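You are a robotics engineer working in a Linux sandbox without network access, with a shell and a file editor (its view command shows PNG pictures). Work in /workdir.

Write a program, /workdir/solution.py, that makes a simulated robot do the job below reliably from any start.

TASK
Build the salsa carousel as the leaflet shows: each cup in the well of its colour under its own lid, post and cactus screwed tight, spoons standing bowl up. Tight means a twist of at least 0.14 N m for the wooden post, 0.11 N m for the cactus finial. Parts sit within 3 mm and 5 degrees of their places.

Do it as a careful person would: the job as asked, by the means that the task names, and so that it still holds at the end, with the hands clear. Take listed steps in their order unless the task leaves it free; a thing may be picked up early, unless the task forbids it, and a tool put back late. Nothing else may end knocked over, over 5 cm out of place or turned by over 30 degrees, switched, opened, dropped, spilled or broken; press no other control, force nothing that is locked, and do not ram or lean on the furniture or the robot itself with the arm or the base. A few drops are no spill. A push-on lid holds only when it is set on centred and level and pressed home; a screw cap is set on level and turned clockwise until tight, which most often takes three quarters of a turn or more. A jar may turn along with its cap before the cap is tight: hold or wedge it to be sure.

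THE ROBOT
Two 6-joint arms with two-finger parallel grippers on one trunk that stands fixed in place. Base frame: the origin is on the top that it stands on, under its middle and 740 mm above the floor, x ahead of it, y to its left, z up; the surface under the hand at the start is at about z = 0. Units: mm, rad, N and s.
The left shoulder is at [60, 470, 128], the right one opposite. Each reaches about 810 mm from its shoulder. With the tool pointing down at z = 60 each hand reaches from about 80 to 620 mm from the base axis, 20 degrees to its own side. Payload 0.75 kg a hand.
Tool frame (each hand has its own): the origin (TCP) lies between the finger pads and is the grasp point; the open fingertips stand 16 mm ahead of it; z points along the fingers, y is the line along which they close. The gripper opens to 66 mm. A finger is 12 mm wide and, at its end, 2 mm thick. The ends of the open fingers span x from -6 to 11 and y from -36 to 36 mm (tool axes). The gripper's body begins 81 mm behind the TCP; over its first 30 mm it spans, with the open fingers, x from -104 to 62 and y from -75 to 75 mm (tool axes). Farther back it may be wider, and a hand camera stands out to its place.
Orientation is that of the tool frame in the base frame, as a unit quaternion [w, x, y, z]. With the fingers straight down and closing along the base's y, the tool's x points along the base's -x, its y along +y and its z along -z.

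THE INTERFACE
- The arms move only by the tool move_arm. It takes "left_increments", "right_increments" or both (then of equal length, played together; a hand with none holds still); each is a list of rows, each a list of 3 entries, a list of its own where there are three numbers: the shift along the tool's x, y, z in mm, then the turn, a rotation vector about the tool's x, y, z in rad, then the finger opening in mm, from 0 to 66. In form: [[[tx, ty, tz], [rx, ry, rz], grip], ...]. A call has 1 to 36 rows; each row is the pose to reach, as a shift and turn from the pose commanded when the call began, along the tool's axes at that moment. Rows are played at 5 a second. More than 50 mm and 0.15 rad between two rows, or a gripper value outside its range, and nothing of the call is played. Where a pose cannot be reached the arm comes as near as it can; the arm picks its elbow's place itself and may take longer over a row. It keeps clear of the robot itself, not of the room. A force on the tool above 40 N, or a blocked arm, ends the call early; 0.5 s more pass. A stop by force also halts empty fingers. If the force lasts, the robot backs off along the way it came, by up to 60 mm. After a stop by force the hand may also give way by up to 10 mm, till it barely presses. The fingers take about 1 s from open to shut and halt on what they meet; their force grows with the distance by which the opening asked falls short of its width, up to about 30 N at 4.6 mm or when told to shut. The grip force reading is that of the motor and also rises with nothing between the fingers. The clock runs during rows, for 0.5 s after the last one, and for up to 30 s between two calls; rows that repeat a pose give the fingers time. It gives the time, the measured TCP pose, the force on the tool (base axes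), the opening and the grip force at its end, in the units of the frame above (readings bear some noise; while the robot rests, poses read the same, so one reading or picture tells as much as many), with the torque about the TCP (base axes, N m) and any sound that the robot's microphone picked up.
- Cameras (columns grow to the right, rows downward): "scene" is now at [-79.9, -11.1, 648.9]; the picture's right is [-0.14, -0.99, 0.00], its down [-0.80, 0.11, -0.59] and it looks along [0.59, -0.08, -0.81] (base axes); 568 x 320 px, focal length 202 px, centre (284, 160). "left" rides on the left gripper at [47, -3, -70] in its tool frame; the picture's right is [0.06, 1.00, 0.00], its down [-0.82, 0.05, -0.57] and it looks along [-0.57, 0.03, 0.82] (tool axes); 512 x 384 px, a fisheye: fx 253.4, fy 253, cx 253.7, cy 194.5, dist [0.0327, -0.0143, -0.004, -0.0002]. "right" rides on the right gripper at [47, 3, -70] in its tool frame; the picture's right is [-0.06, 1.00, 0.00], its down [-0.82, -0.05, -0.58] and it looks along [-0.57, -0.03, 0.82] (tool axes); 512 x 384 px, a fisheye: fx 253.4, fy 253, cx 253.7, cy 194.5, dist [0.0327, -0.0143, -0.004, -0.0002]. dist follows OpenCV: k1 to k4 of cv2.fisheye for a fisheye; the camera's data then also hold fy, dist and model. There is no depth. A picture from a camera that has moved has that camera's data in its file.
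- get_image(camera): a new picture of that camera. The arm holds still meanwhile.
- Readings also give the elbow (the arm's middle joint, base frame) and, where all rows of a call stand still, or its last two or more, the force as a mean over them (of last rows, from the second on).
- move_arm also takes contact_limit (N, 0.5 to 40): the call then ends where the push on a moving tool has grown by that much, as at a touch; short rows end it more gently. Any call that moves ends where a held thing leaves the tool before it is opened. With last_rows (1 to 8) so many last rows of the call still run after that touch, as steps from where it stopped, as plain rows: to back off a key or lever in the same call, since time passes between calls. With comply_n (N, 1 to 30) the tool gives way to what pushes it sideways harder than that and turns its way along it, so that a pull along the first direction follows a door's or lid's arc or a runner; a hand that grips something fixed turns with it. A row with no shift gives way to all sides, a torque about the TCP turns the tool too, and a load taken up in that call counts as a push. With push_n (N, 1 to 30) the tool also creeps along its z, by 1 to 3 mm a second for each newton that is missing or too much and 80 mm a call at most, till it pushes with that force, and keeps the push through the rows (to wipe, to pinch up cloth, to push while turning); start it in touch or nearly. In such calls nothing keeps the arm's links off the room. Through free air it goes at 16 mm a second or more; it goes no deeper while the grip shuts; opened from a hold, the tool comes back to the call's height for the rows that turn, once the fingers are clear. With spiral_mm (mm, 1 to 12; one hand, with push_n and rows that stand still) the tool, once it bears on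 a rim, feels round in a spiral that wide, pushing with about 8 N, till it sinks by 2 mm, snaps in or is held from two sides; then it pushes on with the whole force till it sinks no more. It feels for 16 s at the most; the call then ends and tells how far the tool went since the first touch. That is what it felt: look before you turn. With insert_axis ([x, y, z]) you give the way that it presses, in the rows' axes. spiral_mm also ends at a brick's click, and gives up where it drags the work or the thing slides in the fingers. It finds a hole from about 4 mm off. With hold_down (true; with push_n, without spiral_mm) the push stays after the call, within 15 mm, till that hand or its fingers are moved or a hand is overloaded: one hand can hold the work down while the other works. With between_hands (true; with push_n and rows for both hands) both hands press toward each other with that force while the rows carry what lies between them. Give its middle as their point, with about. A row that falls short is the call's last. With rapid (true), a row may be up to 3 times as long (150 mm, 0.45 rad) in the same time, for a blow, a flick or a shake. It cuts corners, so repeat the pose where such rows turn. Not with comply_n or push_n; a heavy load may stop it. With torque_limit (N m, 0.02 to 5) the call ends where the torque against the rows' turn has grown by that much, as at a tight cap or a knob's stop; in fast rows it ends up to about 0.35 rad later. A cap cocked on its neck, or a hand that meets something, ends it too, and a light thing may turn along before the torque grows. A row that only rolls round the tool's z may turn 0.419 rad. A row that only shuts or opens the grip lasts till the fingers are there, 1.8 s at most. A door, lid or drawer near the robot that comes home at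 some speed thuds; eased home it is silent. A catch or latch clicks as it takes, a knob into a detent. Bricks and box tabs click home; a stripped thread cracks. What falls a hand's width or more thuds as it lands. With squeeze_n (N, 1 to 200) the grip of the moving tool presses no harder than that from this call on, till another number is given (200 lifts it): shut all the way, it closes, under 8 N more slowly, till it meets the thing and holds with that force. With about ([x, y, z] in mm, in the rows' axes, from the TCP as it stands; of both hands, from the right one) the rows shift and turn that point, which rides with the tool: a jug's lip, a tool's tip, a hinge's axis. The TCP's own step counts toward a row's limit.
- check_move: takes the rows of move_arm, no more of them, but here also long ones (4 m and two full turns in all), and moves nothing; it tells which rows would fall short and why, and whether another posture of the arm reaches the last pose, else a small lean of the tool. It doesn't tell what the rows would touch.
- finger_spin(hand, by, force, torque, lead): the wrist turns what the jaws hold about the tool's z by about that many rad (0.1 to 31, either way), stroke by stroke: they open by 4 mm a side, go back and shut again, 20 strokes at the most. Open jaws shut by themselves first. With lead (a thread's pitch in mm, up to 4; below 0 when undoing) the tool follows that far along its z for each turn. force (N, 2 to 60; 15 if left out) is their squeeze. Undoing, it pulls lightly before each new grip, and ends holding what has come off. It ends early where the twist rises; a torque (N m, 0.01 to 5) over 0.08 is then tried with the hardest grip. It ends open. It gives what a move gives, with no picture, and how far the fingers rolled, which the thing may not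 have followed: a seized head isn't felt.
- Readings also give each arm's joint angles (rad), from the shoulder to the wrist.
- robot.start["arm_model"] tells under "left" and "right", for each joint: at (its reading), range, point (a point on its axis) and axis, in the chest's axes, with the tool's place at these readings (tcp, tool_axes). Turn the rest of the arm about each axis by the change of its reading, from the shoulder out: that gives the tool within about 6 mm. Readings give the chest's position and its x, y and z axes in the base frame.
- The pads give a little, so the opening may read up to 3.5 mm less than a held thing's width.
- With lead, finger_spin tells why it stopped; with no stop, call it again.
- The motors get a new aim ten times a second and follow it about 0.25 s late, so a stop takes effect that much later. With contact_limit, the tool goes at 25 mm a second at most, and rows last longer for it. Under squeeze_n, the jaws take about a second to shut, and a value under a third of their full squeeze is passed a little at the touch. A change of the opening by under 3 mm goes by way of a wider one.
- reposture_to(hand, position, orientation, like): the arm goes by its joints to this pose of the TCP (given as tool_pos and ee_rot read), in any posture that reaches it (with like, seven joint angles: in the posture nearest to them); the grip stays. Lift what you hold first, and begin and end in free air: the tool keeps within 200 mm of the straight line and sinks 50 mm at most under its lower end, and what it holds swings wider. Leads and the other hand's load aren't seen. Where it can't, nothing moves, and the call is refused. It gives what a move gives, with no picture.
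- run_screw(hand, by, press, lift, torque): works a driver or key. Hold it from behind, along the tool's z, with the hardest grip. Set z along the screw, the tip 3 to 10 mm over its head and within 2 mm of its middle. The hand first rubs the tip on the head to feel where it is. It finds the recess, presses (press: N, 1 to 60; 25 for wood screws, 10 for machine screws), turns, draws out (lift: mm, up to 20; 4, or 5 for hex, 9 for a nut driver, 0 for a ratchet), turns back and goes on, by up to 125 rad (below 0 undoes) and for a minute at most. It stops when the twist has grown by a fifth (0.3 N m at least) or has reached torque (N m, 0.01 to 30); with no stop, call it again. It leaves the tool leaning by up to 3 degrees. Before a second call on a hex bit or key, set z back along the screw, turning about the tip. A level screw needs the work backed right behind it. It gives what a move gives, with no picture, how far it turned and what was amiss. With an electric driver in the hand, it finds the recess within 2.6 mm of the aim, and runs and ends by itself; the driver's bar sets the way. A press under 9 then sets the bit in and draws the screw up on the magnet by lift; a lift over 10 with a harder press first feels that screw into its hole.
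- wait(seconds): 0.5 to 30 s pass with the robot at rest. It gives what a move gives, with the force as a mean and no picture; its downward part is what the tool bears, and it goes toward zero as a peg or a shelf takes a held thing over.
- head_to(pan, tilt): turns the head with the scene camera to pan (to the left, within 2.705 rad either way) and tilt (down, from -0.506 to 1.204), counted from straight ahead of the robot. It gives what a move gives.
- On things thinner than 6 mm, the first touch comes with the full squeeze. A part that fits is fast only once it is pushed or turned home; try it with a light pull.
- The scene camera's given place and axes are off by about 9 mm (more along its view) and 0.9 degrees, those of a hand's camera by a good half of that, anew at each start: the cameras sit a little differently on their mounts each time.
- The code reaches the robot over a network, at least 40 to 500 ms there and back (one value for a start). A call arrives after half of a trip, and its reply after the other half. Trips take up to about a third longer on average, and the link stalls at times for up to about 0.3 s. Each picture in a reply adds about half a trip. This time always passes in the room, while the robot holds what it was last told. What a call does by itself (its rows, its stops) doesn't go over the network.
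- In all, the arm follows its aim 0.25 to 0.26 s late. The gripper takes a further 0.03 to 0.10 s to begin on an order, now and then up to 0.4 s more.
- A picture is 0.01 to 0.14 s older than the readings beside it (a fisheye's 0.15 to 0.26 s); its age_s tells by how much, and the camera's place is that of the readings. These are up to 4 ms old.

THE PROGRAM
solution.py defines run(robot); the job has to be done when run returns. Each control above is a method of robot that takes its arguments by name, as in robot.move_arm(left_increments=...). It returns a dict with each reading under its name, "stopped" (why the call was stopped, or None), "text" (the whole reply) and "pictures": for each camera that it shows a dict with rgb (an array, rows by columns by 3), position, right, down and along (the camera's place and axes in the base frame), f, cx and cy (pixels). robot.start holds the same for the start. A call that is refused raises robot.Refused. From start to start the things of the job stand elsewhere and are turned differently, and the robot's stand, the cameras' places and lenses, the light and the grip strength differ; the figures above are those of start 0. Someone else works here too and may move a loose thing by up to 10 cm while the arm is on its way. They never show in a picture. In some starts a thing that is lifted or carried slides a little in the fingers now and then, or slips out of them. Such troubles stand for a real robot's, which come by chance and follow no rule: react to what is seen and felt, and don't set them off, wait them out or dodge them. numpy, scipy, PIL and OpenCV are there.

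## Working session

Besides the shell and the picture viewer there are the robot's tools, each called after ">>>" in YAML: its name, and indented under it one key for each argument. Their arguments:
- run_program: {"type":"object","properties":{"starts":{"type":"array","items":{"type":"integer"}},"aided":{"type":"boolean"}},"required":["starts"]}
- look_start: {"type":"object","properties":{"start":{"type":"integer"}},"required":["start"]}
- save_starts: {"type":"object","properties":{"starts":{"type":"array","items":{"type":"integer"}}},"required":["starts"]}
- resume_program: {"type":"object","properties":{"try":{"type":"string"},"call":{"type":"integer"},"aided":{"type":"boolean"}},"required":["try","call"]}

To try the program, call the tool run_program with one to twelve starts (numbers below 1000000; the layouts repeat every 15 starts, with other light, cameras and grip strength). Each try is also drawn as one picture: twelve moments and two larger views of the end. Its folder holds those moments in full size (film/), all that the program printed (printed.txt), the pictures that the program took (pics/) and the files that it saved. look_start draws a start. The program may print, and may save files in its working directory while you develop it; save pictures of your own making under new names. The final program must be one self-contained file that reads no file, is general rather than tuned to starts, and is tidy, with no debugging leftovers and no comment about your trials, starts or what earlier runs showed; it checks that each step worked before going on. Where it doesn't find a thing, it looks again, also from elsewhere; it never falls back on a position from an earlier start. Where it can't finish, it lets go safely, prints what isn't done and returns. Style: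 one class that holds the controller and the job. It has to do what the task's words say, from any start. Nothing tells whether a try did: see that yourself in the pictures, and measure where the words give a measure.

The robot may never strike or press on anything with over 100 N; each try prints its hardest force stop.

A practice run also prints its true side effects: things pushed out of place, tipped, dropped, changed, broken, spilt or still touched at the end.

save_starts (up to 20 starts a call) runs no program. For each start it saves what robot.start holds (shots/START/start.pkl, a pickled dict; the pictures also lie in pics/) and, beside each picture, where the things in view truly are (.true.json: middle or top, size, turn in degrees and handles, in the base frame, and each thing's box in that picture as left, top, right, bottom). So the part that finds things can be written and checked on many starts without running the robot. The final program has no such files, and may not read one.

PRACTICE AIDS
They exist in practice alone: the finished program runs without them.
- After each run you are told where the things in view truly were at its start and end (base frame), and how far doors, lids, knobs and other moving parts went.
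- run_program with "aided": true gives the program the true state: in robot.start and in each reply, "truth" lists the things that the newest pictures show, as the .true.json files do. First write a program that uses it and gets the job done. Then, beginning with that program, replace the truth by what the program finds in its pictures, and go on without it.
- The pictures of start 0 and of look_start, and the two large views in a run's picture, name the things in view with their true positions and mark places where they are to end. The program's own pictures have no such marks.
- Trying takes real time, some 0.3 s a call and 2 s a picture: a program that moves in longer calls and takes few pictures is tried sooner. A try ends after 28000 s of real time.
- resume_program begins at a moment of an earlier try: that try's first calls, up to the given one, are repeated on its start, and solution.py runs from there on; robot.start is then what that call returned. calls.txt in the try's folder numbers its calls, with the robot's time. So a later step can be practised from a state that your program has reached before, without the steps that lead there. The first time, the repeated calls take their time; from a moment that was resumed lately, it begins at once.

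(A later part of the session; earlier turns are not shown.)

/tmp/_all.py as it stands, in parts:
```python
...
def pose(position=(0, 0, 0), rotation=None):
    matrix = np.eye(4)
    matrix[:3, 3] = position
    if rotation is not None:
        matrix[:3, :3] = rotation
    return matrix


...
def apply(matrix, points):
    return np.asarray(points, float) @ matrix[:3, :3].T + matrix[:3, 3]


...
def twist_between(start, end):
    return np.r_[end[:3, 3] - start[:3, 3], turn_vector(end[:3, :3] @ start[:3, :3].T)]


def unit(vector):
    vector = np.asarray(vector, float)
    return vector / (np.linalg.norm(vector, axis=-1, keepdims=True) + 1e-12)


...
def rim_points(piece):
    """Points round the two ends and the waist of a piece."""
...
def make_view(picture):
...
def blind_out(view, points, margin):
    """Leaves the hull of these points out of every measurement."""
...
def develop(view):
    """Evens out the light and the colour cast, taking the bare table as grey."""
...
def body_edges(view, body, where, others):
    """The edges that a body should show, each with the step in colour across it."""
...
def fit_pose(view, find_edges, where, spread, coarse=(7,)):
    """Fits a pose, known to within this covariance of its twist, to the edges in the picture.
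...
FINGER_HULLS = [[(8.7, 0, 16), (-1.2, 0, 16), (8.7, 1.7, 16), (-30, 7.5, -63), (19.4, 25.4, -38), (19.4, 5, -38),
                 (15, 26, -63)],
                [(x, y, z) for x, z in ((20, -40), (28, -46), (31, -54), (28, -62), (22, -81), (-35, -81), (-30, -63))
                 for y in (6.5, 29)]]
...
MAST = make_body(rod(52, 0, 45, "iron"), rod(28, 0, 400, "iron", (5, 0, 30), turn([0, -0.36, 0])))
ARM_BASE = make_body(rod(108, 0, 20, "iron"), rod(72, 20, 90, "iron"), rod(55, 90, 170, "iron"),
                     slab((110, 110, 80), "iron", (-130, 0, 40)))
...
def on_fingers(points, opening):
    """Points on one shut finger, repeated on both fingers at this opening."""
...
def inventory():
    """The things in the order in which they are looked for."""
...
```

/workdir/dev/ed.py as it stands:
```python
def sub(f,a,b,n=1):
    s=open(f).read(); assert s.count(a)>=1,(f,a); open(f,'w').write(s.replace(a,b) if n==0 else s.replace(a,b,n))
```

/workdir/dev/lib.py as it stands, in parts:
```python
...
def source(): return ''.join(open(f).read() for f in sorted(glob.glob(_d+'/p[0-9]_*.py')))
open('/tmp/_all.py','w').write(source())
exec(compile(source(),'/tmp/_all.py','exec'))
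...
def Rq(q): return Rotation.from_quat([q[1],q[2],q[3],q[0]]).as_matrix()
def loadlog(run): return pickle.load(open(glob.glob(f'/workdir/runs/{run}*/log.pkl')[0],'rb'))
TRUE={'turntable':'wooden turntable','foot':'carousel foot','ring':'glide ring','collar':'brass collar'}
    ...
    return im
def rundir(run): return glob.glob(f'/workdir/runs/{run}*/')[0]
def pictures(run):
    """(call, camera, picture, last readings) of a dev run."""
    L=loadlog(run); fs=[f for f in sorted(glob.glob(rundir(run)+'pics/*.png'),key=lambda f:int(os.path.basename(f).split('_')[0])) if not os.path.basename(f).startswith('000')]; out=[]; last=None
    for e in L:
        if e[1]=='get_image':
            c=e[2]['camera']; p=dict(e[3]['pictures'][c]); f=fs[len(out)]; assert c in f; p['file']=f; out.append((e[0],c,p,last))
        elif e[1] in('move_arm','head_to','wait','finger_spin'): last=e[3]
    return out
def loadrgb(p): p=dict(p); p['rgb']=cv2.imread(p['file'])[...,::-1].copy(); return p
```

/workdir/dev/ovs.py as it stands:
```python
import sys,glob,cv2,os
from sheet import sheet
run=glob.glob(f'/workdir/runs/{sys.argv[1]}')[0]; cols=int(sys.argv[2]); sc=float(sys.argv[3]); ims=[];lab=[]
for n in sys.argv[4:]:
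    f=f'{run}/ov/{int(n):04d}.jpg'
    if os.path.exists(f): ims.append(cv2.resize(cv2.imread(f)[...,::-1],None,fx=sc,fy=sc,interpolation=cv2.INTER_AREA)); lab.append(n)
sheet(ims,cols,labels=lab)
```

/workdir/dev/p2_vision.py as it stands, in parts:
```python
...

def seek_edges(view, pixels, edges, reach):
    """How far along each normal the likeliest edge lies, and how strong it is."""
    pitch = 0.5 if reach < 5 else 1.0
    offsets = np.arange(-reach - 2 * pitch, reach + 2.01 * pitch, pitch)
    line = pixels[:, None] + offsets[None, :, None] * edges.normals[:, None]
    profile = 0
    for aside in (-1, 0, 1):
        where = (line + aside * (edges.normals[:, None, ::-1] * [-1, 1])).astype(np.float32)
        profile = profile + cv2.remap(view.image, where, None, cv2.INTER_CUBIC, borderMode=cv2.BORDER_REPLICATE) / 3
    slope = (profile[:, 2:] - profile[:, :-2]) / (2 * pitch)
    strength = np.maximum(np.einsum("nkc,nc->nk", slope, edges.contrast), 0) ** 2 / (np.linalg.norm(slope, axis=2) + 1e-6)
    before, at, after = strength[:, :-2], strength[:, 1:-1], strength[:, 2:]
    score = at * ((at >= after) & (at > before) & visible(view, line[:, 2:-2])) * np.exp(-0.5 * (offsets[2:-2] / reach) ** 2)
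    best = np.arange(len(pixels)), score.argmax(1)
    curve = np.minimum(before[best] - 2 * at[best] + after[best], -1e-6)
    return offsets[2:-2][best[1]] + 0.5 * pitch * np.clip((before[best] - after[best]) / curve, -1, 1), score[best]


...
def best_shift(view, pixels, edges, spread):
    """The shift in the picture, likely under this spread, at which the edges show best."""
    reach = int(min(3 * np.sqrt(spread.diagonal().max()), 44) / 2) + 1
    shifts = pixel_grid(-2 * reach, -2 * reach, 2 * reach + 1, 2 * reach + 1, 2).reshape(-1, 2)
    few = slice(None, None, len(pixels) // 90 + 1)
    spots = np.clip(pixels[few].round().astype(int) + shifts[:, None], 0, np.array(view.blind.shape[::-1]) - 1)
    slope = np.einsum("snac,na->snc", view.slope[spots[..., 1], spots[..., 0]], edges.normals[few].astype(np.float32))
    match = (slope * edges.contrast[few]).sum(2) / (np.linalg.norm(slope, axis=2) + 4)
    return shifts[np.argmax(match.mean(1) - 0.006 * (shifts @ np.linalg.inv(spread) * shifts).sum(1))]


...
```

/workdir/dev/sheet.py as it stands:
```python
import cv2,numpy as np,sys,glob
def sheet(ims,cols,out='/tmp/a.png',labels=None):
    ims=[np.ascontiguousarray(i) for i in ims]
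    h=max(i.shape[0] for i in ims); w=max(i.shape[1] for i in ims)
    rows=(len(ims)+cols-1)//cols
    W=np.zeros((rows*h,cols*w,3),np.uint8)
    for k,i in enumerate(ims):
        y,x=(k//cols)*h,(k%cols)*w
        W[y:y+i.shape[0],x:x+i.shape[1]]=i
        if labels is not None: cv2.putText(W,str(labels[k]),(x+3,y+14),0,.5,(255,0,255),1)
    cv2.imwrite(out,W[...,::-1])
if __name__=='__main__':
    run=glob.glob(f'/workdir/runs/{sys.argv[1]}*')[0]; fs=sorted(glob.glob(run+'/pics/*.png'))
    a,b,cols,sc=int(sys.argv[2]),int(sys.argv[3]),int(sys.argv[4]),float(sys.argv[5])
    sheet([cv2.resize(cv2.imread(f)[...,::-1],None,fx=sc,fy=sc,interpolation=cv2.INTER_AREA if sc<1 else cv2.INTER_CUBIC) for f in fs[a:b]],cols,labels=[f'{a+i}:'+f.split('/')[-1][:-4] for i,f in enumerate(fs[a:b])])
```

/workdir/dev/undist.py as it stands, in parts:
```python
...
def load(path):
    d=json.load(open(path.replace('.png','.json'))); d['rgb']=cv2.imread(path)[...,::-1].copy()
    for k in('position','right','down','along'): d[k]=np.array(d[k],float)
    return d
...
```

View /tmp/a.png

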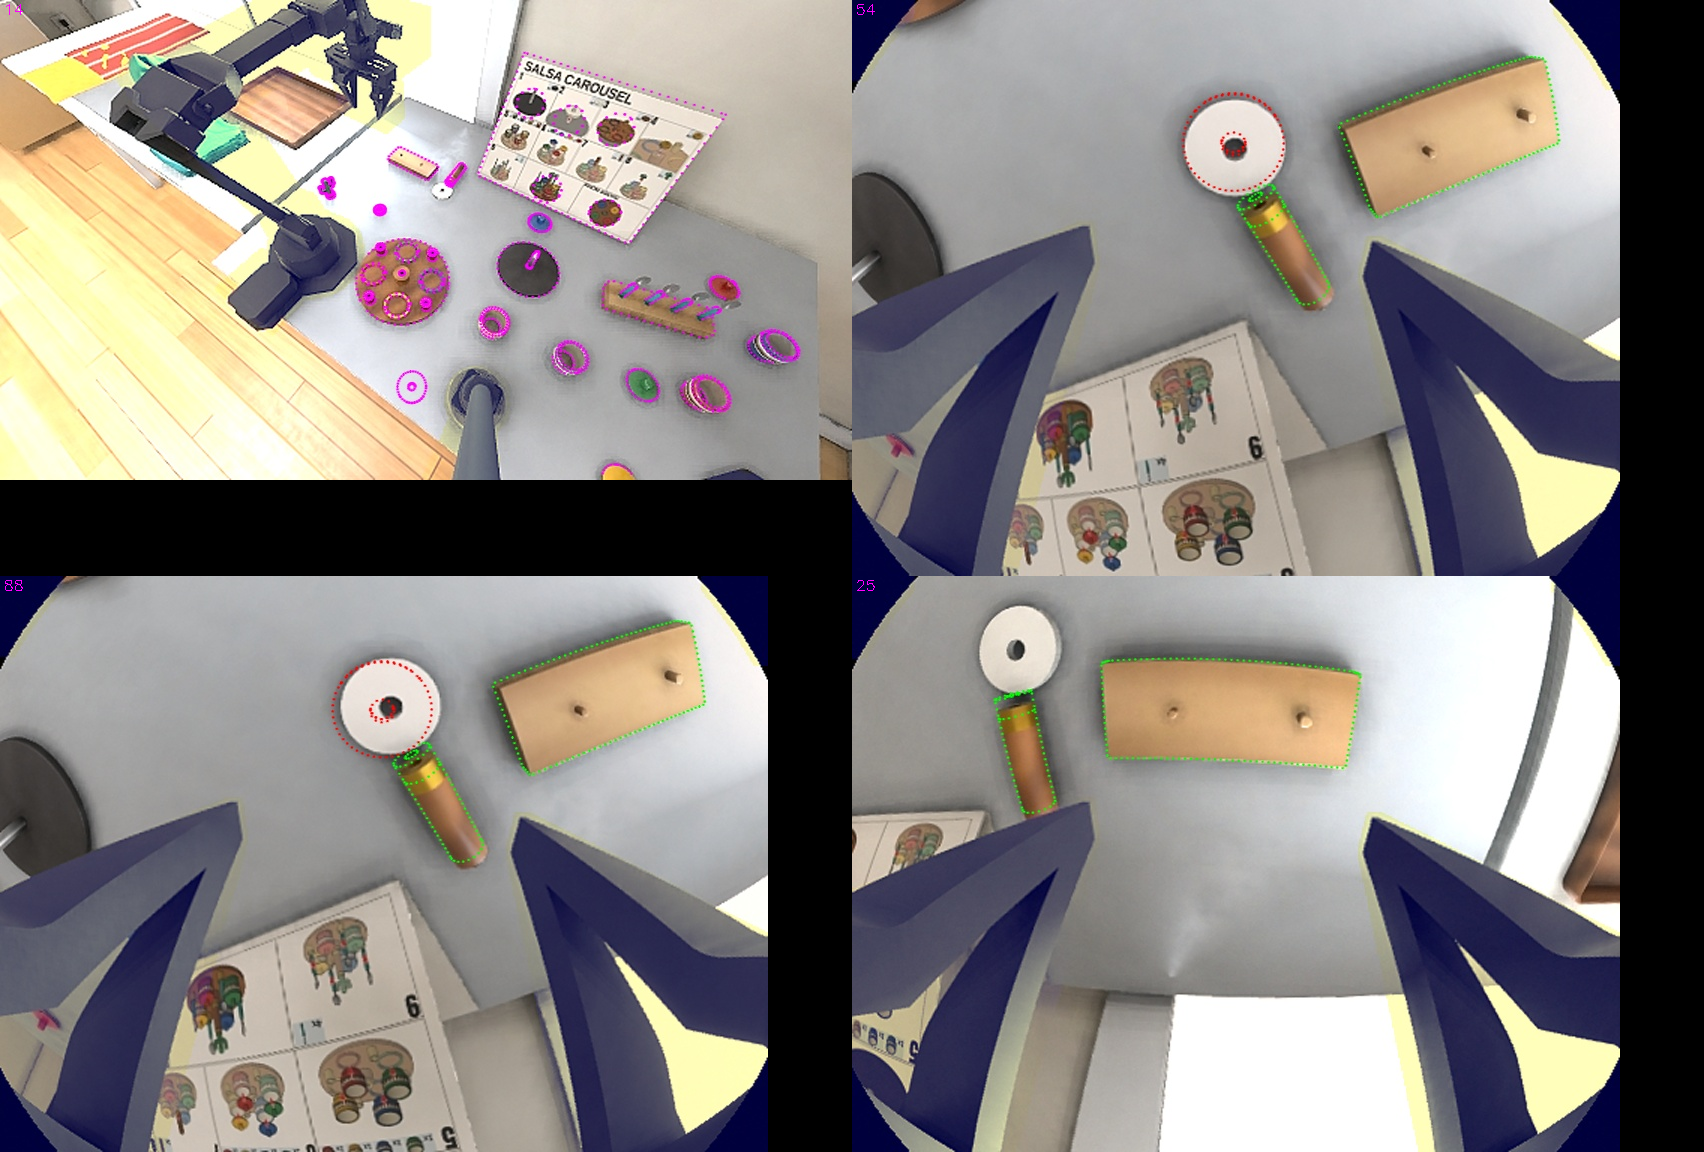

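```bash
cd /workdir/runs; grep -E "^\[(19[4-9]|20[0-3])\]" 010_start17/dev.txt | cut -c1-260; echo; grep -E "^\[(24[4-9]|25[0-9]|26[0-9])\]" 010_start1/dev.txt | cut -c1-300; cd ../dev; python3 ovs.py 010_start17 2 1 196 197 201 203
```

```text
[194] look right ['red cup'] True turntable:0.72/0.5/0.0 red cup:0.88/0.5/0.7 yellow cup:0.83/0.4/0.3 green cup:0.78/0.9/0.6 collar:0.72/0.9/0.4 FAIL:  red cup err [-4.8  2.3  0.7] tilt 0/0.2
[194] SITS red cup True [-0.2 -0.5  0.4] 0.1
[194] CHECKPOINT cup t 484.1 cpu 95 wall 586
[194] PLAN blue lid ('right', np.float64(3.6), 0) cpu 1.3
[196]   play r 31 at [430.5 -23.3  82.3] miss [  2.1   0.2 -10.7  -0.6   0.6  -0.3] w 34.0 F [14.5 18.6  1.4] Tz -0.02 
[197] look right ['blue lid'] False rack:0.95/1.5/0.8 turntable:0.72/1.1/0.3 green cup:0.60/0.9/0.3 FAIL:blue lid  blue lid err [-5.1  3.1 -0. ] tilt 0/0.0
[197] search right blue lid True [434.7 -34.   26.9] -0.8
[197] SETBACK the blue lid is not where it was reach_for < pick < fit < advance < logged
[198]   play r 8 at [382.7 -98.9 208. ] miss [-7.4 -4.9 10.5  1.2 -0.8  0.2] w 65.7 F [ 9.7 10.5  4.1] Tz 0.01 
[199] search right blue lid True [428.5 -27.8   0. ] 1.0
[200]   play r 5 at [403.3 -73.6 156.5] miss [ 0.  -1.4  1.6  0.2 -0.1 -0.3] w 65.7 F [-6.9 -8.6 -1.5] Tz 0.01 
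[201] look right ['blue lid'] True rack:0.98/1.3/1.1 fourth spoon:0.83/0.6/0.1 turntable:0.67/0.8/0.3 green cup:0.61/0.3/0.7 blue lid:0.57/0.6/0.4 red cup:0.62/0.2/0.2 blue cup:0.80/0.2/0.1 collar:0.89/0.8/0.4 FAIL:  blue lid err [-4.4  2.3  0. ] tilt 0/0.0
[201] PLAN blue lid ('right', np.float64(4.2), 0) cpu 1.2
[202]   play r 9 at [428.5 -23.6  90.1] miss [ 0.2  0.5 -2.9 -0.2  0.3  0.2] w 34.0 F [-10.2 -12.5  -2.3] Tz -0.01 
[203] look right ['blue lid'] False rack:1.00/0.9/0.7 green cup:0.69/0.3/0.3 FAIL:blue lid  blue lid err [-4.4  2.3  0. ] tilt 0/0.0
[203] search right blue lid True [429.3 -27.7   0. ] 1.0
[203] SETBACK the blue lid is not where it was reach_for < pick < fit < advance < logged

[244]   play r 28 at [ 244.3 -460.    92.7] miss [-1.6  2.   0.8  1.2 -1.1 -0. ] w 34.7 F [-0.7 -0.2  4.8] Tz 0.0 
[245] look right ['yellow lid'] True yellow lid:0.94/1.1/0.4 green lid:0.72/0.9/0.1 FAIL:  yellow lid err [-4.9 -3.9 -0. ] tilt 0/0.0
[246]   play r 5 at [ 255.1 -460.5   57.4] miss [ 1.4  1.4  0.5 -0.1  0.1 -0.1] w 34.7 F [ 1.  -1.2  4.4] Tz -0.03 
[247] look right ['yellow lid'] True yellow lid:0.93/0.4/0.2 green lid:0.67/0.3/0.1 FAIL:  yellow lid err [-4.8 -3.8 -0. ] tilt 0/0.0
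[248]   play r 10 at [ 257.9 -461.2   32.9] miss [-0.8  0.6 -0.6 -0.   0.2  0.4] w 34.7 F [0.8 0.5 4.4] Tz 0.02 
[249]   play r 8 at [ 259.1 -462.1   33.9] miss [ 0.5 -0.2  0.4  0.2 -0.  -0.1] w 34.7 F [-0.3  0.7  5.6] Tz 0.06 
[250] look right ['yellow lid'] True yellow lid:0.93/0.4/0.6 FAIL:  yellow lid err [-4.9 -3.8 -0. ] tilt 0/0.0
[251]   play r 0 at [ 258.9 -462.    32.9] miss [-0.1  0.2 -0.7  0.1 -0.2 -0.1] w 13.8 F [2.3 0.1 6.5] Tz 0.01 
[252]   play r 8 at [ 259.2 -462.7   63.3] miss [ 0.3 -0.7  0.4 -0.2 -0.2 -0.1] w 13.8 F [ 0.9  0.2 -7.8] Tz -0.07 
[253] look right ['yellow lid'] True yellow lid:0.94/0.4/0.1 FAIL:  yellow lid err [-4.4 -3.7  0.9] tilt 0/0.3
[254] TEXT move_arm stopped in row 20 (right hand): the held thing left the tool; the commanded pose is now the measured one ['stopped in row 20 (right hand): the held thing left the tool; the commanded pose is now the measured one']
[254] SETBACK the right arm was stopped: stopped in row 20 (right hand): the held thing left the tool; the commanded pose is now the measured one play < play < travel < insert < fit
[255]   play r 0 at [ 417.8 -128.9  169.8] miss [-0.4 -0.3 -0.3 -0.   0.   0. ] w 0.2 F [10.2  9.6  3.2] Tz -0.01 
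[256]   play r 0 at [ 417.4 -128.9  170.1] miss [-0.4 -0.   0.2  0.  -0.  -0. ] w 24.1 F [8.1 7.5 0.8] Tz 0.04 
[257]   play r 9 at [ 406.1 -137.4  233. ] miss [-1.5 -1.2  4.2  0.4 -0.4 -0. ] w 24.1 F [ 3.   1.9 -4.9] Tz 0.0 
[258]   play r 4 at [ 416.2 -128.8  209.3] miss [-1.   1.  -0.7 -0.1  0.1  0.2] w 65.9 F [-12.1 -11.4  -6.8] Tz 0.01 
[259] search right yellow lid True [ 383.9 -247.6   26.9] -0.8
[260]   play r 7 at [ 389.8 -241.3  168.6] miss [-0.2 -0.4  2.5  0.2 -0.1 -0.1] w 65.9 F [9.1 7.1 1.3] Tz 0.0 
[261] look right ['yellow lid'] False rack:0.96/1.4/0.7 first spoon:1.00/0.4/0.2 second spoon:1.00/0.7/0.9 third spoon:0.97/0.8/0.9 green lid:0.93/1.3/0.4 FAIL:yellow lid  yellow lid err [-2.  -1.   2.1] tilt 139/140.0
[261] search right yellow lid True [ 388.6 -243.5    0. ] 1.0
[262]   play r 12 at [ 329.6 -471.8  250.3] miss [-0.7 -1.8  0.3  1.1 -0.1  0.2] w 65.9 F [7.4 0.5 2.5] Tz -0.01 
[264] search scene yellow lid False [ 388.6 -243.5    0. ] 1.0
[266] search scene yellow lid True [ 252.  -549.9   26.9] -0.8
[267]   play r 8 at [ 243.9 -546.   165.2] miss [-0.2 -0.2 -0.9  0.6 -0.   0.1] w 65.9 F [ 3.4 -1.   1.8] Tz -0.01 
[268] look right ['yellow lid'] False  FAIL:yellow lid  yellow lid err [-148.  -305.8    2.1] tilt 139/140.0
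[268] search right yellow lid False [ 252.  -549.9   26.9] -0.8
[269]   play r 8 at [ 329.4 -469.5  251.2] miss [-0.6  0.6  1.2 -0.4 -0.5 -0.5] w 65.9 F [-5.9 -0.5 -5.8] Tz -0.01 
```

View /tmp/a.png

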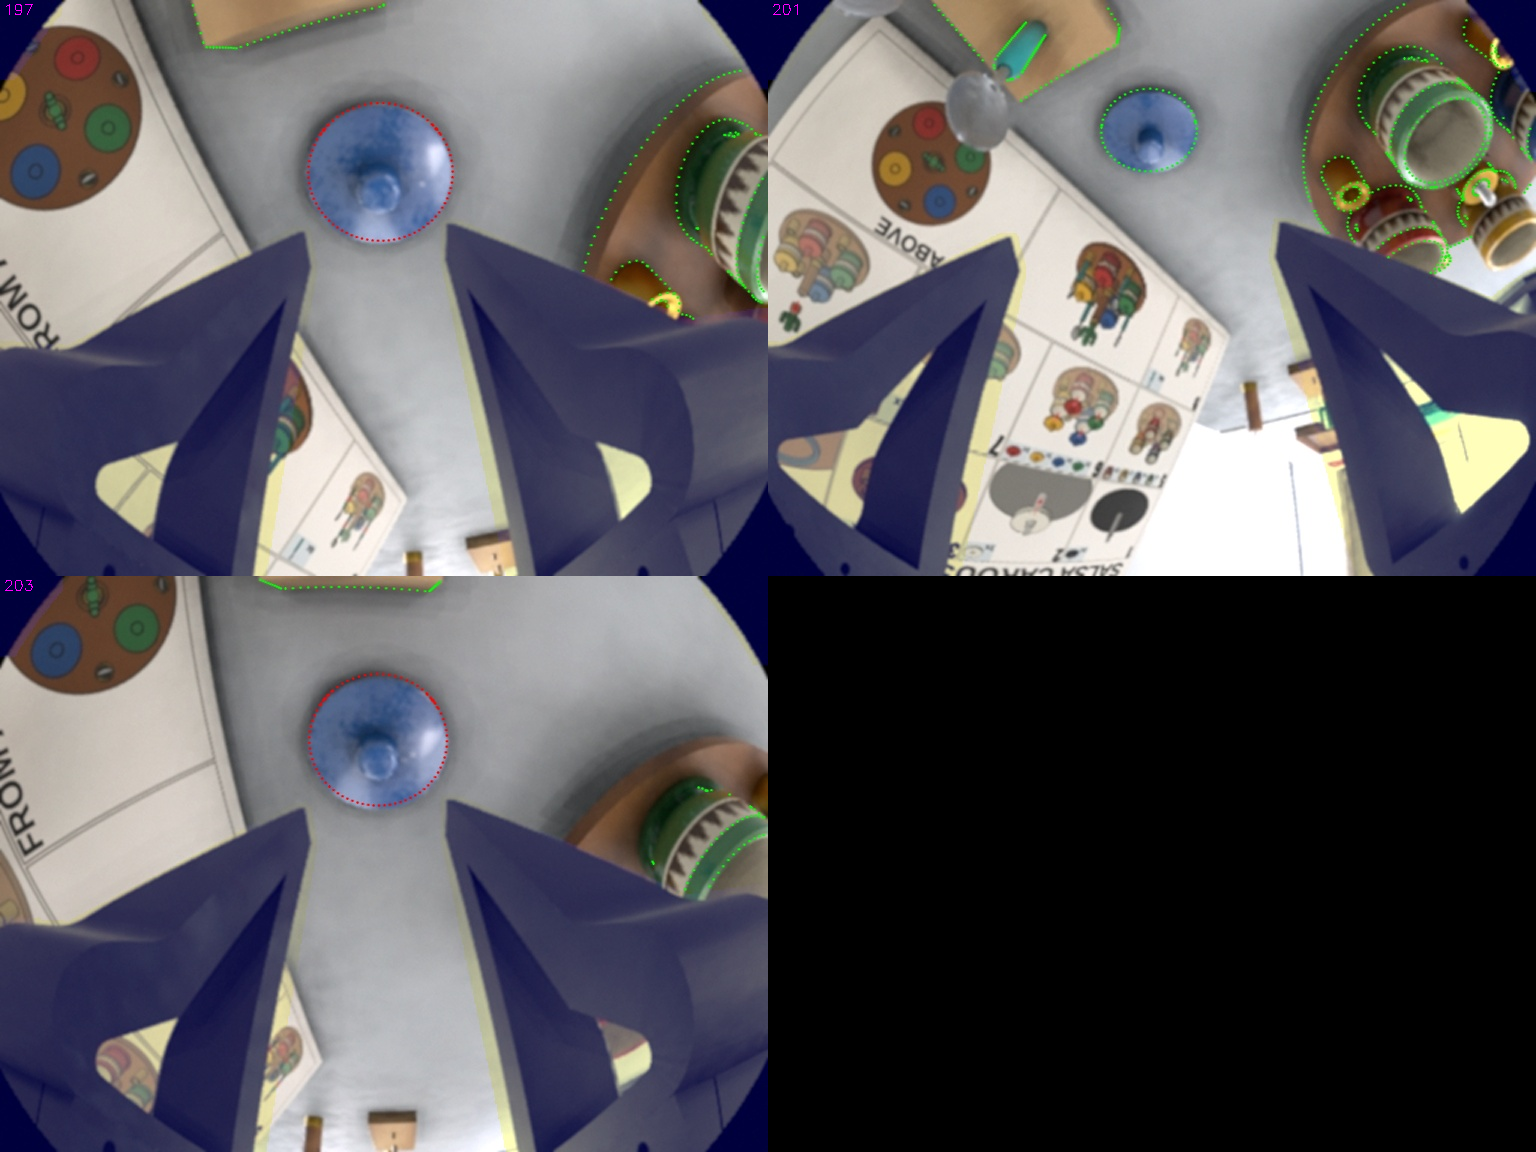

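```bash
cd /workdir/runs; grep -E "^\[(15[0-5]|18[3-9]|19[0-4])\]" 010_start1/dev.txt | cut -c1-250; echo; grep -E "^\[(12[6-9]|13[0-9]|38[2-9]|39[0-3])\]" 010_start19/dev.txt | cut -c1-250; cd ../dev; python3 ovs.py 010_start1 2 1 152 187 194 243
```

```text
[150]   play l 23 at [329.1 471.7 252.4] miss [-1.   1.8  2.3 -1.1 -0.2 -0.3] w 66.1 F [ 7.9 -0.9  4.1] Tz 0.02 
[151]   play r 19 at [  31.7 -254.3  105. ] miss [ 2.6  1.1  1.8  0.9 -1.4 -0. ] w 65.8 F [0.3 5.  3.6] Tz -0.08 
[152] look right ['green cup'] False  FAIL:green cup  green cup err [-15.9 -72.1   0. ] tilt 0/0.0
[152] search right green cup True [  41.2 -158.2    0. ] 1.0
[152] SETBACK the green cup is not where it was reach_for < pick < fit < advance < logged
[152] PLAN green cup ('right', np.float64(4.5), 24) cpu 2.4
[153]   play r 6 at [  46.2 -183.5  104.1] miss [-1.4  0.6  0.9  0.1  0.2  0.1] w 65.8 F [-1.1 -6.6 -0.3] Tz 0.1 
[154] look right ['green cup'] True green cup:0.66/1.3/1.2 FAIL:  green cup err [-4.1 -1.5 -0. ] tilt 0/0.0
[155]   play r 5 at [  46.3 -169.5   70.2] miss [ 2.3  0.3 -0.   0.1  0.3 -0.1] w 65.8 F [0.  0.9 4.7] Tz 0.11 
[183] look right ['blue cup'] True blue cup:1.00/1.0/0.2 yellow lid:0.98/1.1/0.6 FAIL:  blue cup err [-5.4 -2.1  0.9] tilt 0/0.4
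[184]   play r 33 at [385.5  90.7  94.8] miss [ 0.6 -2.8 -9.1 -1.3  0.6 -0.3] w 54.7 F [14.2 24.5  1.9] Tz 0.01 
[185] look right ['blue cup', 'turntable'] True turntable:0.82/0.7/0.6 blue cup:0.93/0.4/0.3 fourth spoon:1.00/0.1/0.1 green cup:0.82/1.2/1.2 yellow cup:0.83/1.5/0.5 blue lid:0.79/0.1/0.5 collar:0.68/0.2/0.1 FAIL:  blue cup err [-2.2 -2.4  1.3] tilt 
[186]   play r 2 at [385.8  93.3  94.5] miss [ 1.   0.1  0.8  0.  -0.   0. ] w 54.7 F [14.7 22.5  1.3] Tz 0.02 
[187] look right ['blue cup'] True turntable:0.79/0.7/0.4 blue cup:0.93/0.1/0.1 green cup:0.81/0.3/0.7 yellow cup:0.72/0.7/0.7 collar:0.79/0.2/0.1 FAIL:  blue cup err [-2.7 -2.7  1.8] tilt 0/0.1
[188]   play r 5 at [384.7  92.   83.1] miss [-0.1 -1.  -1.5 -0.2  0.   0.1] w 54.7 F [14.6 22.8 -0.8] Tz 0.0 
[189]   play r 8 at [384.7  93.4  83.3] miss [-0.2  0.3 -1.3  0.1 -0.1  0.1] w 54.7 F [4.4 7.1 3. ] Tz -0.01 
[190]   play r 6 at [385.4  93.8  78.6] miss [ 0.6  0.7  5.   0.2 -0.1  0. ] w 54.7 F [-0.6 -1.   2.7] Tz 0.02 contact
[190] LOWERED blue cup [0.6 0.8 2.1] 0.2
[191]   play r 1 at [385.7  94.7  84.6] miss [ 0.2  0.9  6.   0.3 -0.2  0.1] w 54.7 F [ -8.4 -11.9  -4.8] Tz -0.06 
[192]   play r 0 at [386.2  95.3  83.8] miss [ 0.5  0.6 -0.9  0.2 -0.1 -0.2] w 66.0 F [ 0.7  1.9 -2.4] Tz -0.07 
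[193]   play r 9 at [377.1  70.3 138.5] miss [-1.6 -0.6  0.3 -0.1  0.2 -0.1] w 66.0 F [ 7.9 13.7 -0.2] Tz -0.04 
[194] look right ['blue cup'] True turntable:0.71/0.9/0.3 foot:0.85/0.5/0.2 fourth spoon:1.00/0.2/0.3 blue cup:0.96/6.9/0.3!20 yellow cup:0.88/0.3/0.5 green cup:0.75/0.9/1.0 red cup:0.53/0.5/0.4 blue lid:0.80/0.2/0.1 collar:0.85/0.1/0.1 FAIL:  blue c
[194] SITS blue cup False [0.2 0.1 4.8] 0.5
[194] SETBACK the blue cup does not sit in its place confirm < fit < advance < logged
[194] PLAN blue cup ('left', np.float64(2.8), 0) cpu 1.3

[126]   play l 20 at [330.4 470.1 251.5] miss [ 0.4  0.4  1.3 -1.  -0.3 -0.1] w 37.9 F [ 5.9 -0.2  1.3] Tz 0.01 
[127]   play r 21 at [ 210.7 -445.   108.6] miss [ 1.2 -0.6  1.4 -0.1 -0.5  0.2] w 65.8 F [ 5.9 -0.7  2.9] Tz 0.07 
[128] look right ['red cup'] True red cup:0.73/2.0/0.6 yellow lid:0.93/1.8/0.5 FAIL:  red cup err [ 2.6 -2.8  0. ] tilt 0/0.0
[129] TEXT move_arm None ["right hand out of reach, approached as far as the arm can: row 3 (row 3: the arm would meet the robot's body; short by 7.0 mm and 0.0 rad)"]
[129] SETBACK the right arm was stopped: it fell short play < play < slide < reach_for < pick
[130]   play r 0 at [ 209.8 -441.6   92.8] miss [-0.4  0.  -0.5  0.   0.  -0. ] w 65.8 F [ 0.9 -0.9  4.2] Tz 0.07 
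[131]   play r 9 at [ 210.9 -451.9  148.6] miss [-2.1  1.5 -2.9  0.3  0.6  0.1] w 65.8 F [ 0.8  0.9 -6.3] Tz -0.11 
[131] PLAN red cup ('right', np.float64(4.1), 12) cpu 2.1
[132]   play r 3 at [ 209.7 -445.5  107.9] miss [ 0.1 -1.5  0.8 -0.2  0.2 -0.1] w 65.8 F [ 0.9 -1.2  4.2] Tz 0.09 
[133] look right ['red cup'] True red cup:0.72/0.8/0.3 yellow lid:0.97/0.5/0.3 FAIL:  red cup err [ 2.6 -2.8 -0. ] tilt 0/0.0
[134] TEXT move_arm None ["right hand out of reach, approached as far as the arm can: row 3 (row 3: the arm would meet the robot's body; short by 10.0 mm and 0.0 rad)"]
[134] SETBACK the right arm was stopped: it fell short play < play < slide < reach_for < pick
[135]   play r 0 at [ 209.3 -441.3   94.6] miss [-0.2  0.  -0.2  0.   0.   0. ] w 65.8 F [-0.6 -1.5  3.9] Tz 0.09 
[136]   play r 9 at [ 209.5 -451.8  149.4] miss [-3.3  1.5 -3.9  0.3  0.   0.2] w 65.8 F [ 1.3  1.  -6.5] Tz -0.02 
[136] PLAN red cup ('right', np.float64(4.2), 12) cpu 2.0
[137]   play r 22 at [ 226.5 -438.1  103.8] miss [ 1.7 -0.4 -1.9 -0.3  0.5 -0.3] w 65.8 F [ 3.7 -1.   2.4] Tz -0.01 
[138] look right ['red cup'] True red cup:0.95/0.2/0.3 yellow lid:1.00/0.6/0.3 green cup:0.59/1.6/1.0 blue lid:0.80/1.2/0.8 FAIL:  red cup err [ 3.1 -1.7  0. ] tilt 0/0.0
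[139]   play r 5 at [ 218.5 -434.5   72.2] miss [ 0.5  0.1  1.8  0.3 -0.1  0.4] w 65.8 F [ 2.  -0.3  3.6] Tz 0.06 
[382]   play l 7 at [120.7 -86.2  32.8] miss [ 0.5 -0.6 -0.2 -0.4  0.1  0.2] w 33.7 F [ 0.5 -1.8  3.2] Tz -0.01 
[383] look left ['green lid'] True green lid:0.72/0.9/0.5 FAIL:  green lid err [ 1.4 -1.9 -0. ] tilt 0/0.0
[384]   play l 0 at [120.6 -85.8  31.6] miss [-0.3  0.3 -1.2  0.2 -0.1  0.1] w 13.7 F [-1.2  8.1  1.6] Tz 0.02 
[385]   play l 8 at [119.4 -86.3  61.3] miss [-1.2 -0.6 -0.4  0.1 -0.1  0. ] w 0.1 F [ 1.2 -0.4 -6.2] Tz -0.03 
[386] look left ['green lid'] False  FAIL:green lid  green lid err [-1.  -1.7 29.6] tilt 0/0.1
[386] SETBACK the green lid is not in the hand as it should be check_hold < pick < fit < advance < logged
[387] TEXT move_arm stopped in row 1 (left hand): the held thing left the tool; the commanded pose is now the measured one ['stopped in row 1 (left hand): the held thing left the tool; the commanded pose is now the measured one']
[387] SETBACK in recover the left arm was stopped: stopped in row 1 (left hand): the held thing left the tool; the commanded pose is now the measured one play < play < recover < recover
[388]   play l 0 at [119.7 -86.5  61.9] miss [ 0.   0.  -0.2 -0.  -0.   0. ] w 0.1 F [ 0.3 -5.7  1.8] Tz -0.03 
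[389]   play l 0 at [119.7 -86.5  61.9] miss [-0.   0.  -0.1  0.   0.   0. ] w 24.2 F [ 0.  -6.1  1.2] Tz 0.01 
[390]   play l 9 at [119.  -85.4 117.1] miss [-0.5  0.8 -4.8  0.3  0.  -0. ] w 24.2 F [-1.4 18.9 -5.4] Tz 0.0 
[391]   play l 31 at [330.9 471.3 251.4] miss [ 1.2  1.4  1.3 -1.4 -0.1 -0.1] w 24.2 F [5.4 0.3 3.8] Tz 0.0 
[392]   play r 22 at [118.5 -81.9 208.8] miss [-1.1  0.8 -1.2 -0.1 -0.5  0. ] w 65.9 F [ 0.4 -9.  -3.3] Tz 0.01 
[393] search right green lid True [119.9 -83.4   0. ] 1.0
```

View /tmp/a.png

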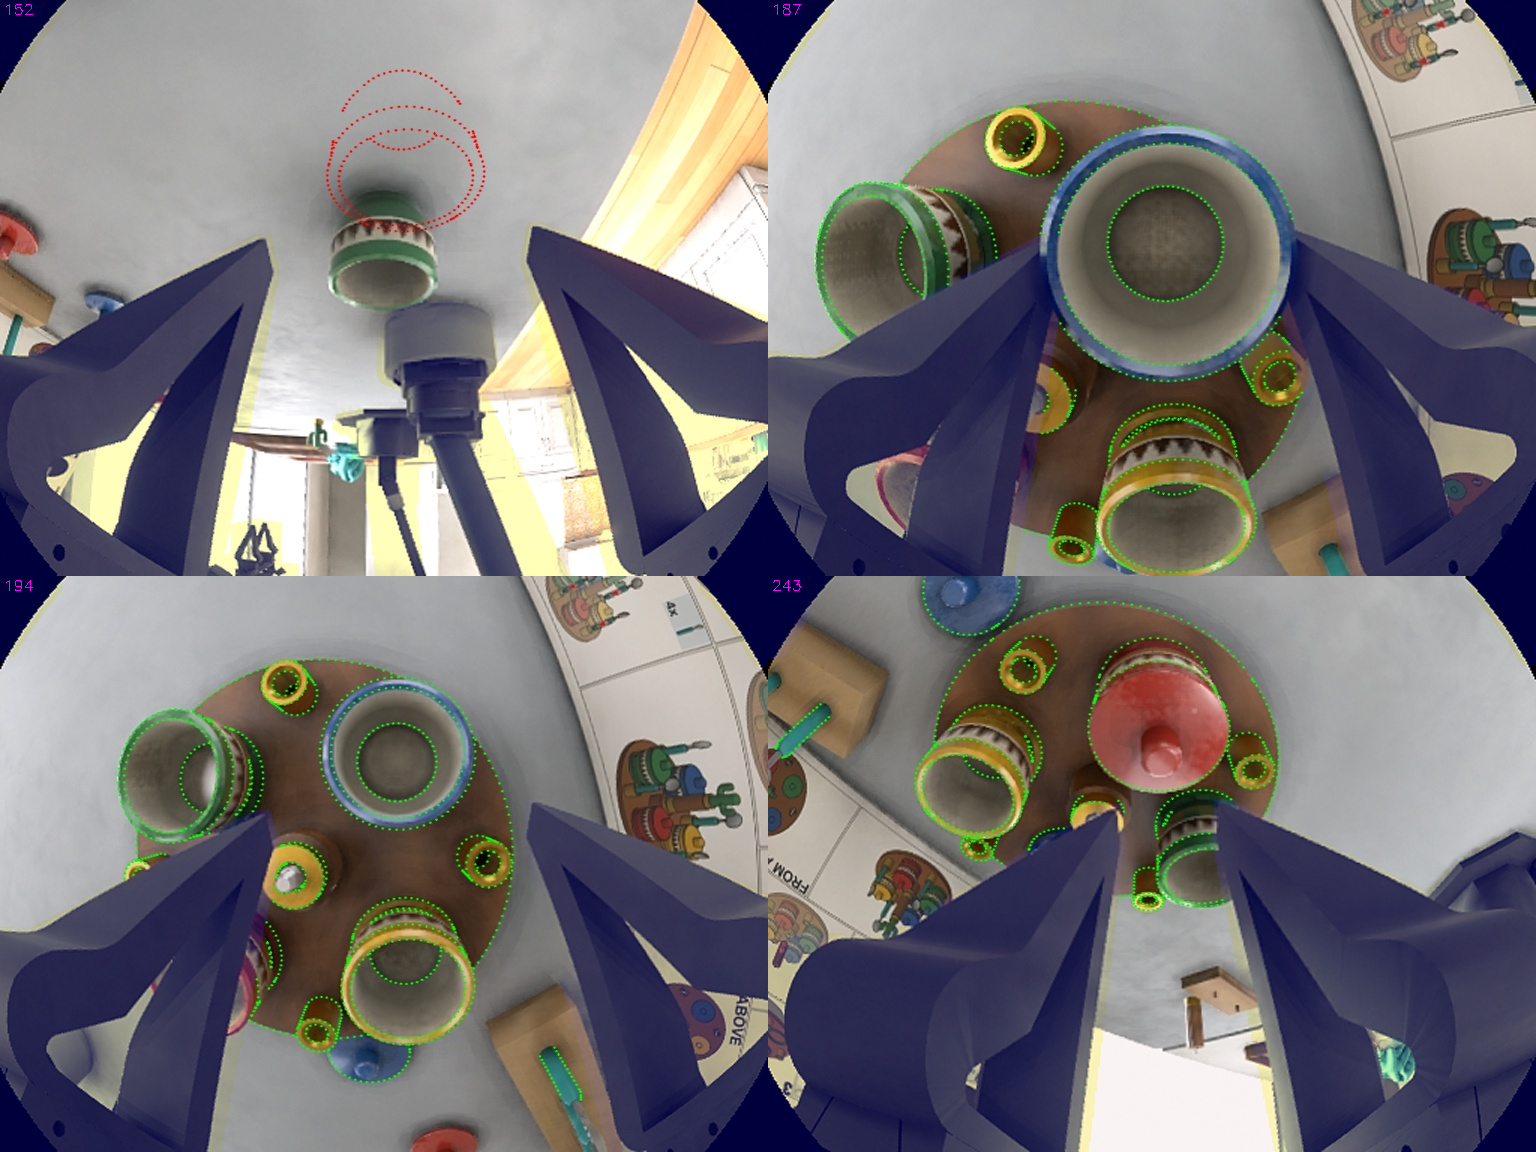

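```bash
cd /workdir/dev; cat > bench.py <<'E'
"""Edge-fit benchmark on logged looks. usage: bench.py tag run... """
from lib import *
ST=pickle.load(open('/workdir/shots/1/start.pkl','rb'))
def looks(run):
    L=loadlog(run); P={n:p for n,c,p,l in pictures(run)}
    for e in L:
        if e[1]=='look' and e[0] in P: yield e[0],e[3],P[e[0]]
def mkview(d,p):
    v=make_view(loadrgb(p)); v.pose=d['camera']
    for hull in FINGER_HULLS:
        for f in on_fingers(hull,d['width']): blind_out(v,apply(d['tool'],f),3)
    for body,where in [(MAST,np.eye(4)),(ARM_BASE,pose((60,470,0))),(ARM_BASE,pose((60,-470,0)))]:
        for piece in body.pieces: blind_out(v,apply(where,rim_points(piece)),1)
    develop(v); return v
B={d['name']:d['body'] for d in inventory()}
if __name__=='__main__':
    out=[]; rng=np.random.default_rng(1)
    for run in sys.argv[2:]:
        for i,(n,d,p) in enumerate(looks(run+'/')):
            if i%2: continue
            v=mkview(d,p)
            for name,(w,seen) in d['things'].items():
                dist=np.linalg.norm(w[:3,3]-v.pose[:3,3])
                if seen is None or dist>230 or name in('leaflet',): continue
                others=[(B[m],x[0]) for m,x in d['things'].items() if m!=name]; r=[]
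                for off,sig in((rng.normal(size=3)*.7,1.2),(unit(rng.normal(size=3)*[1,1,0])*14,1.2)):
                    f=fit_pose(v,lambda at:body_edges(v,B[name],at,others),pose(off)@w,np.diag([sig]*3+[.025]*3)**2)
                    m=twist_between(w,f.pose); r+=[f.share,np.linalg.norm(m[:3])]
                out.append((run,n,name,seen,dist,*r))
    pickle.dump(out,open(f'/tmp/bench_{sys.argv[1]}.pkl','wb'))
E
cat > bsum.py <<'E'
import pickle,sys,glob,numpy as np
for tag in sys.argv[1:]:
    o=sum([pickle.load(open(f,'rb')) for f in glob.glob(f'/tmp/bench_{tag}?.pkl')],[]); print('==',tag,len(o))
    key=lambda n:'spoon' if 'spoon' in n else n
    for k in sorted({key(x[2]) for x in o}):
        a=np.array([x[5:] for x in o if key(x[2])==k and x[5]>0])
        print(f'{k:11s} n={len(a):3d} true p5/p20/p50 {np.percentile(a[:,0],5):.2f} {np.percentile(a[:,0],20):.2f} {np.median(a[:,0]):.2f} move {np.median(a[:,1]):.2f} | false p50/p95 {np.median(a[a[:,3]>5,2]):.2f} {np.percentile(a[a[:,3]>5,2],95):.2f}')
E
sed -i "s#glob.glob(f'/workdir/runs/{run}\*/log.pkl')#glob.glob(f'/workdir/runs/{run}'+('' if run.endswith('/') else '*/')+'log.pkl')#; s#glob.glob(f'/workdir/runs/{run}\*/')#glob.glob(f'/workdir/runs/{run}'+('' if run.endswith('/') else '*/'))#; s#/tmp/_all.py#/tmp/_all.py#" lib.py
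time ( python3 bench.py a1 010_start1 010_start17 & python3 bench.py a2 010_start19 010_start20; wait ); python3 bsum.py a
```

```text
== a 378
blue cup    n= 19 true p5/p20/p50 0.66 0.70 0.79 move 0.36 | false p50/p95 0.06 0.12
blue lid    n= 14 true p5/p20/p50 0.49 0.53 0.71 move 0.40 | false p50/p95 0.07 0.20
collar      n= 35 true p5/p20/p50 0.73 0.79 0.83 move 0.43 | false p50/p95 0.04 0.20
foot        n= 21 true p5/p20/p50 0.67 0.72 0.88 move 0.69 | false p50/p95 0.00 0.15
green cup   n= 33 true p5/p20/p50 0.51 0.62 0.76 move 0.42 | false p50/p95 0.06 0.40
green lid   n= 14 true p5/p20/p50 0.46 0.56 0.72 move 0.47 | false p50/p95 0.07 0.44
peg block   n=  6 true p5/p20/p50 0.91 0.97 0.99 move 0.77 | false p50/p95 0.26 0.60
post        n= 13 true p5/p20/p50 0.54 0.55 0.59 move 0.49 | false p50/p95 0.13 0.31
rack        n= 14 true p5/p20/p50 0.81 0.89 0.96 move 0.78 | false p50/p95 0.26 0.53
red cup     n= 26 true p5/p20/p50 0.56 0.71 0.84 move 0.39 | false p50/p95 0.07 0.24
red lid     n= 20 true p5/p20/p50 0.61 0.67 0.90 move 0.31 | false p50/p95 0.05 0.17
ring        n= 19 true p5/p20/p50 0.07 0.12 0.70 move 0.70 | false p50/p95 0.04 0.12
spoon       n= 23 true p5/p20/p50 0.83 0.85 0.93 move 1.00 | false p50/p95 0.12 0.88
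turntable   n= 48 true p5/p20/p50 0.69 0.76 0.88 move 0.20 | false p50/p95 0.07 0.16
yellow cup  n= 27 true p5/p20/p50 0.71 0.75 0.85 move 0.36 | false p50/p95 0.06 0.16
yellow lid  n= 31 true p5/p20/p50 0.03 0.09 0.93 move 0.83 | false p50/p95 0.05 0.16
real	0m55.376s
user	1m33.363s
sys	0m1.942s
```

```bash
cd /workdir/dev; python3 - <<'E'
from ed import sub
sub('p2_vision.py','''    strength = np.maximum(np.einsum("nkc,nc->nk", slope, edges.contrast), 0) ** 2 / (np.linalg.norm(slope, axis=2) + 1e-6)
''','''    strength = edge_strength(slope, edges.contrast[:, None])
''')
sub('p2_vision.py','''def seek_edges(''','''def edge_strength(slope, contrast):
    """How much of a slope is the expected one. A shadow may hide the step in brightness, but not that in hue."""
    hue = contrast[..., 1:]
    strengths = [np.maximum((seen * wanted).sum(-1), 0) ** 2 / (np.linalg.norm(seen, axis=-1) + 1e-6) for seen, wanted in (
        (slope, contrast), (slope[..., 1:], unit(hue) * (np.linalg.norm(hue, axis=-1, keepdims=True) > 0.5)))]
    return np.maximum(strengths[0], 1.1 * strengths[1])


def seek_edges(''')
sub('p2_vision.py','''    match = (slope * edges.contrast[few]).sum(2) / (np.linalg.norm(slope, axis=2) + 4)
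''','''    match = edge_strength(slope, edges.contrast[few])
    match /= match + 5
''')
E
time ( python3 bench.py b1 010_start1 010_start17 & python3 bench.py b2 010_start19 010_start20; wait ); python3 bsum.py b
```

```text
== b 378
blue cup    n= 19 true p5/p20/p50 0.68 0.71 0.85 move 0.41 | false p50/p95 0.06 0.15
blue lid    n= 14 true p5/p20/p50 0.78 0.81 0.95 move 0.65 | false p50/p95 0.10 0.20
collar      n= 35 true p5/p20/p50 0.72 0.81 0.85 move 0.44 | false p50/p95 0.04 0.19
foot        n= 21 true p5/p20/p50 0.70 0.76 0.89 move 0.68 | false p50/p95 0.03 0.19
green cup   n= 33 true p5/p20/p50 0.66 0.73 0.86 move 0.45 | false p50/p95 0.08 0.42
green lid   n= 14 true p5/p20/p50 0.82 0.92 0.99 move 0.52 | false p50/p95 0.08 0.46
peg block   n=  6 true p5/p20/p50 0.96 0.98 0.99 move 0.89 | false p50/p95 0.26 0.64
post        n= 13 true p5/p20/p50 0.54 0.54 0.58 move 1.05 | false p50/p95 0.11 0.30
rack        n= 14 true p5/p20/p50 0.90 0.96 0.98 move 0.69 | false p50/p95 0.33 0.70
red cup     n= 26 true p5/p20/p50 0.59 0.76 0.88 move 0.40 | false p50/p95 0.08 0.30
red lid     n= 20 true p5/p20/p50 0.71 0.84 0.94 move 0.80 | false p50/p95 0.06 0.26
ring        n= 19 true p5/p20/p50 0.07 0.12 0.70 move 0.70 | false p50/p95 0.04 0.12
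spoon       n= 23 true p5/p20/p50 0.87 0.91 0.97 move 0.97 | false p50/p95 0.10 0.75
turntable   n= 48 true p5/p20/p50 0.74 0.77 0.89 move 0.21 | false p50/p95 0.08 0.22
yellow cup  n= 27 true p5/p20/p50 0.65 0.75 0.83 move 0.41 | false p50/p95 0.07 0.28
yellow lid  n= 33 true p5/p20/p50 0.02 0.05 0.97 move 0.97 | false p50/p95 0.05 0.13
real	0m49.150s
user	1m29.489s
sys	0m1.308s
```

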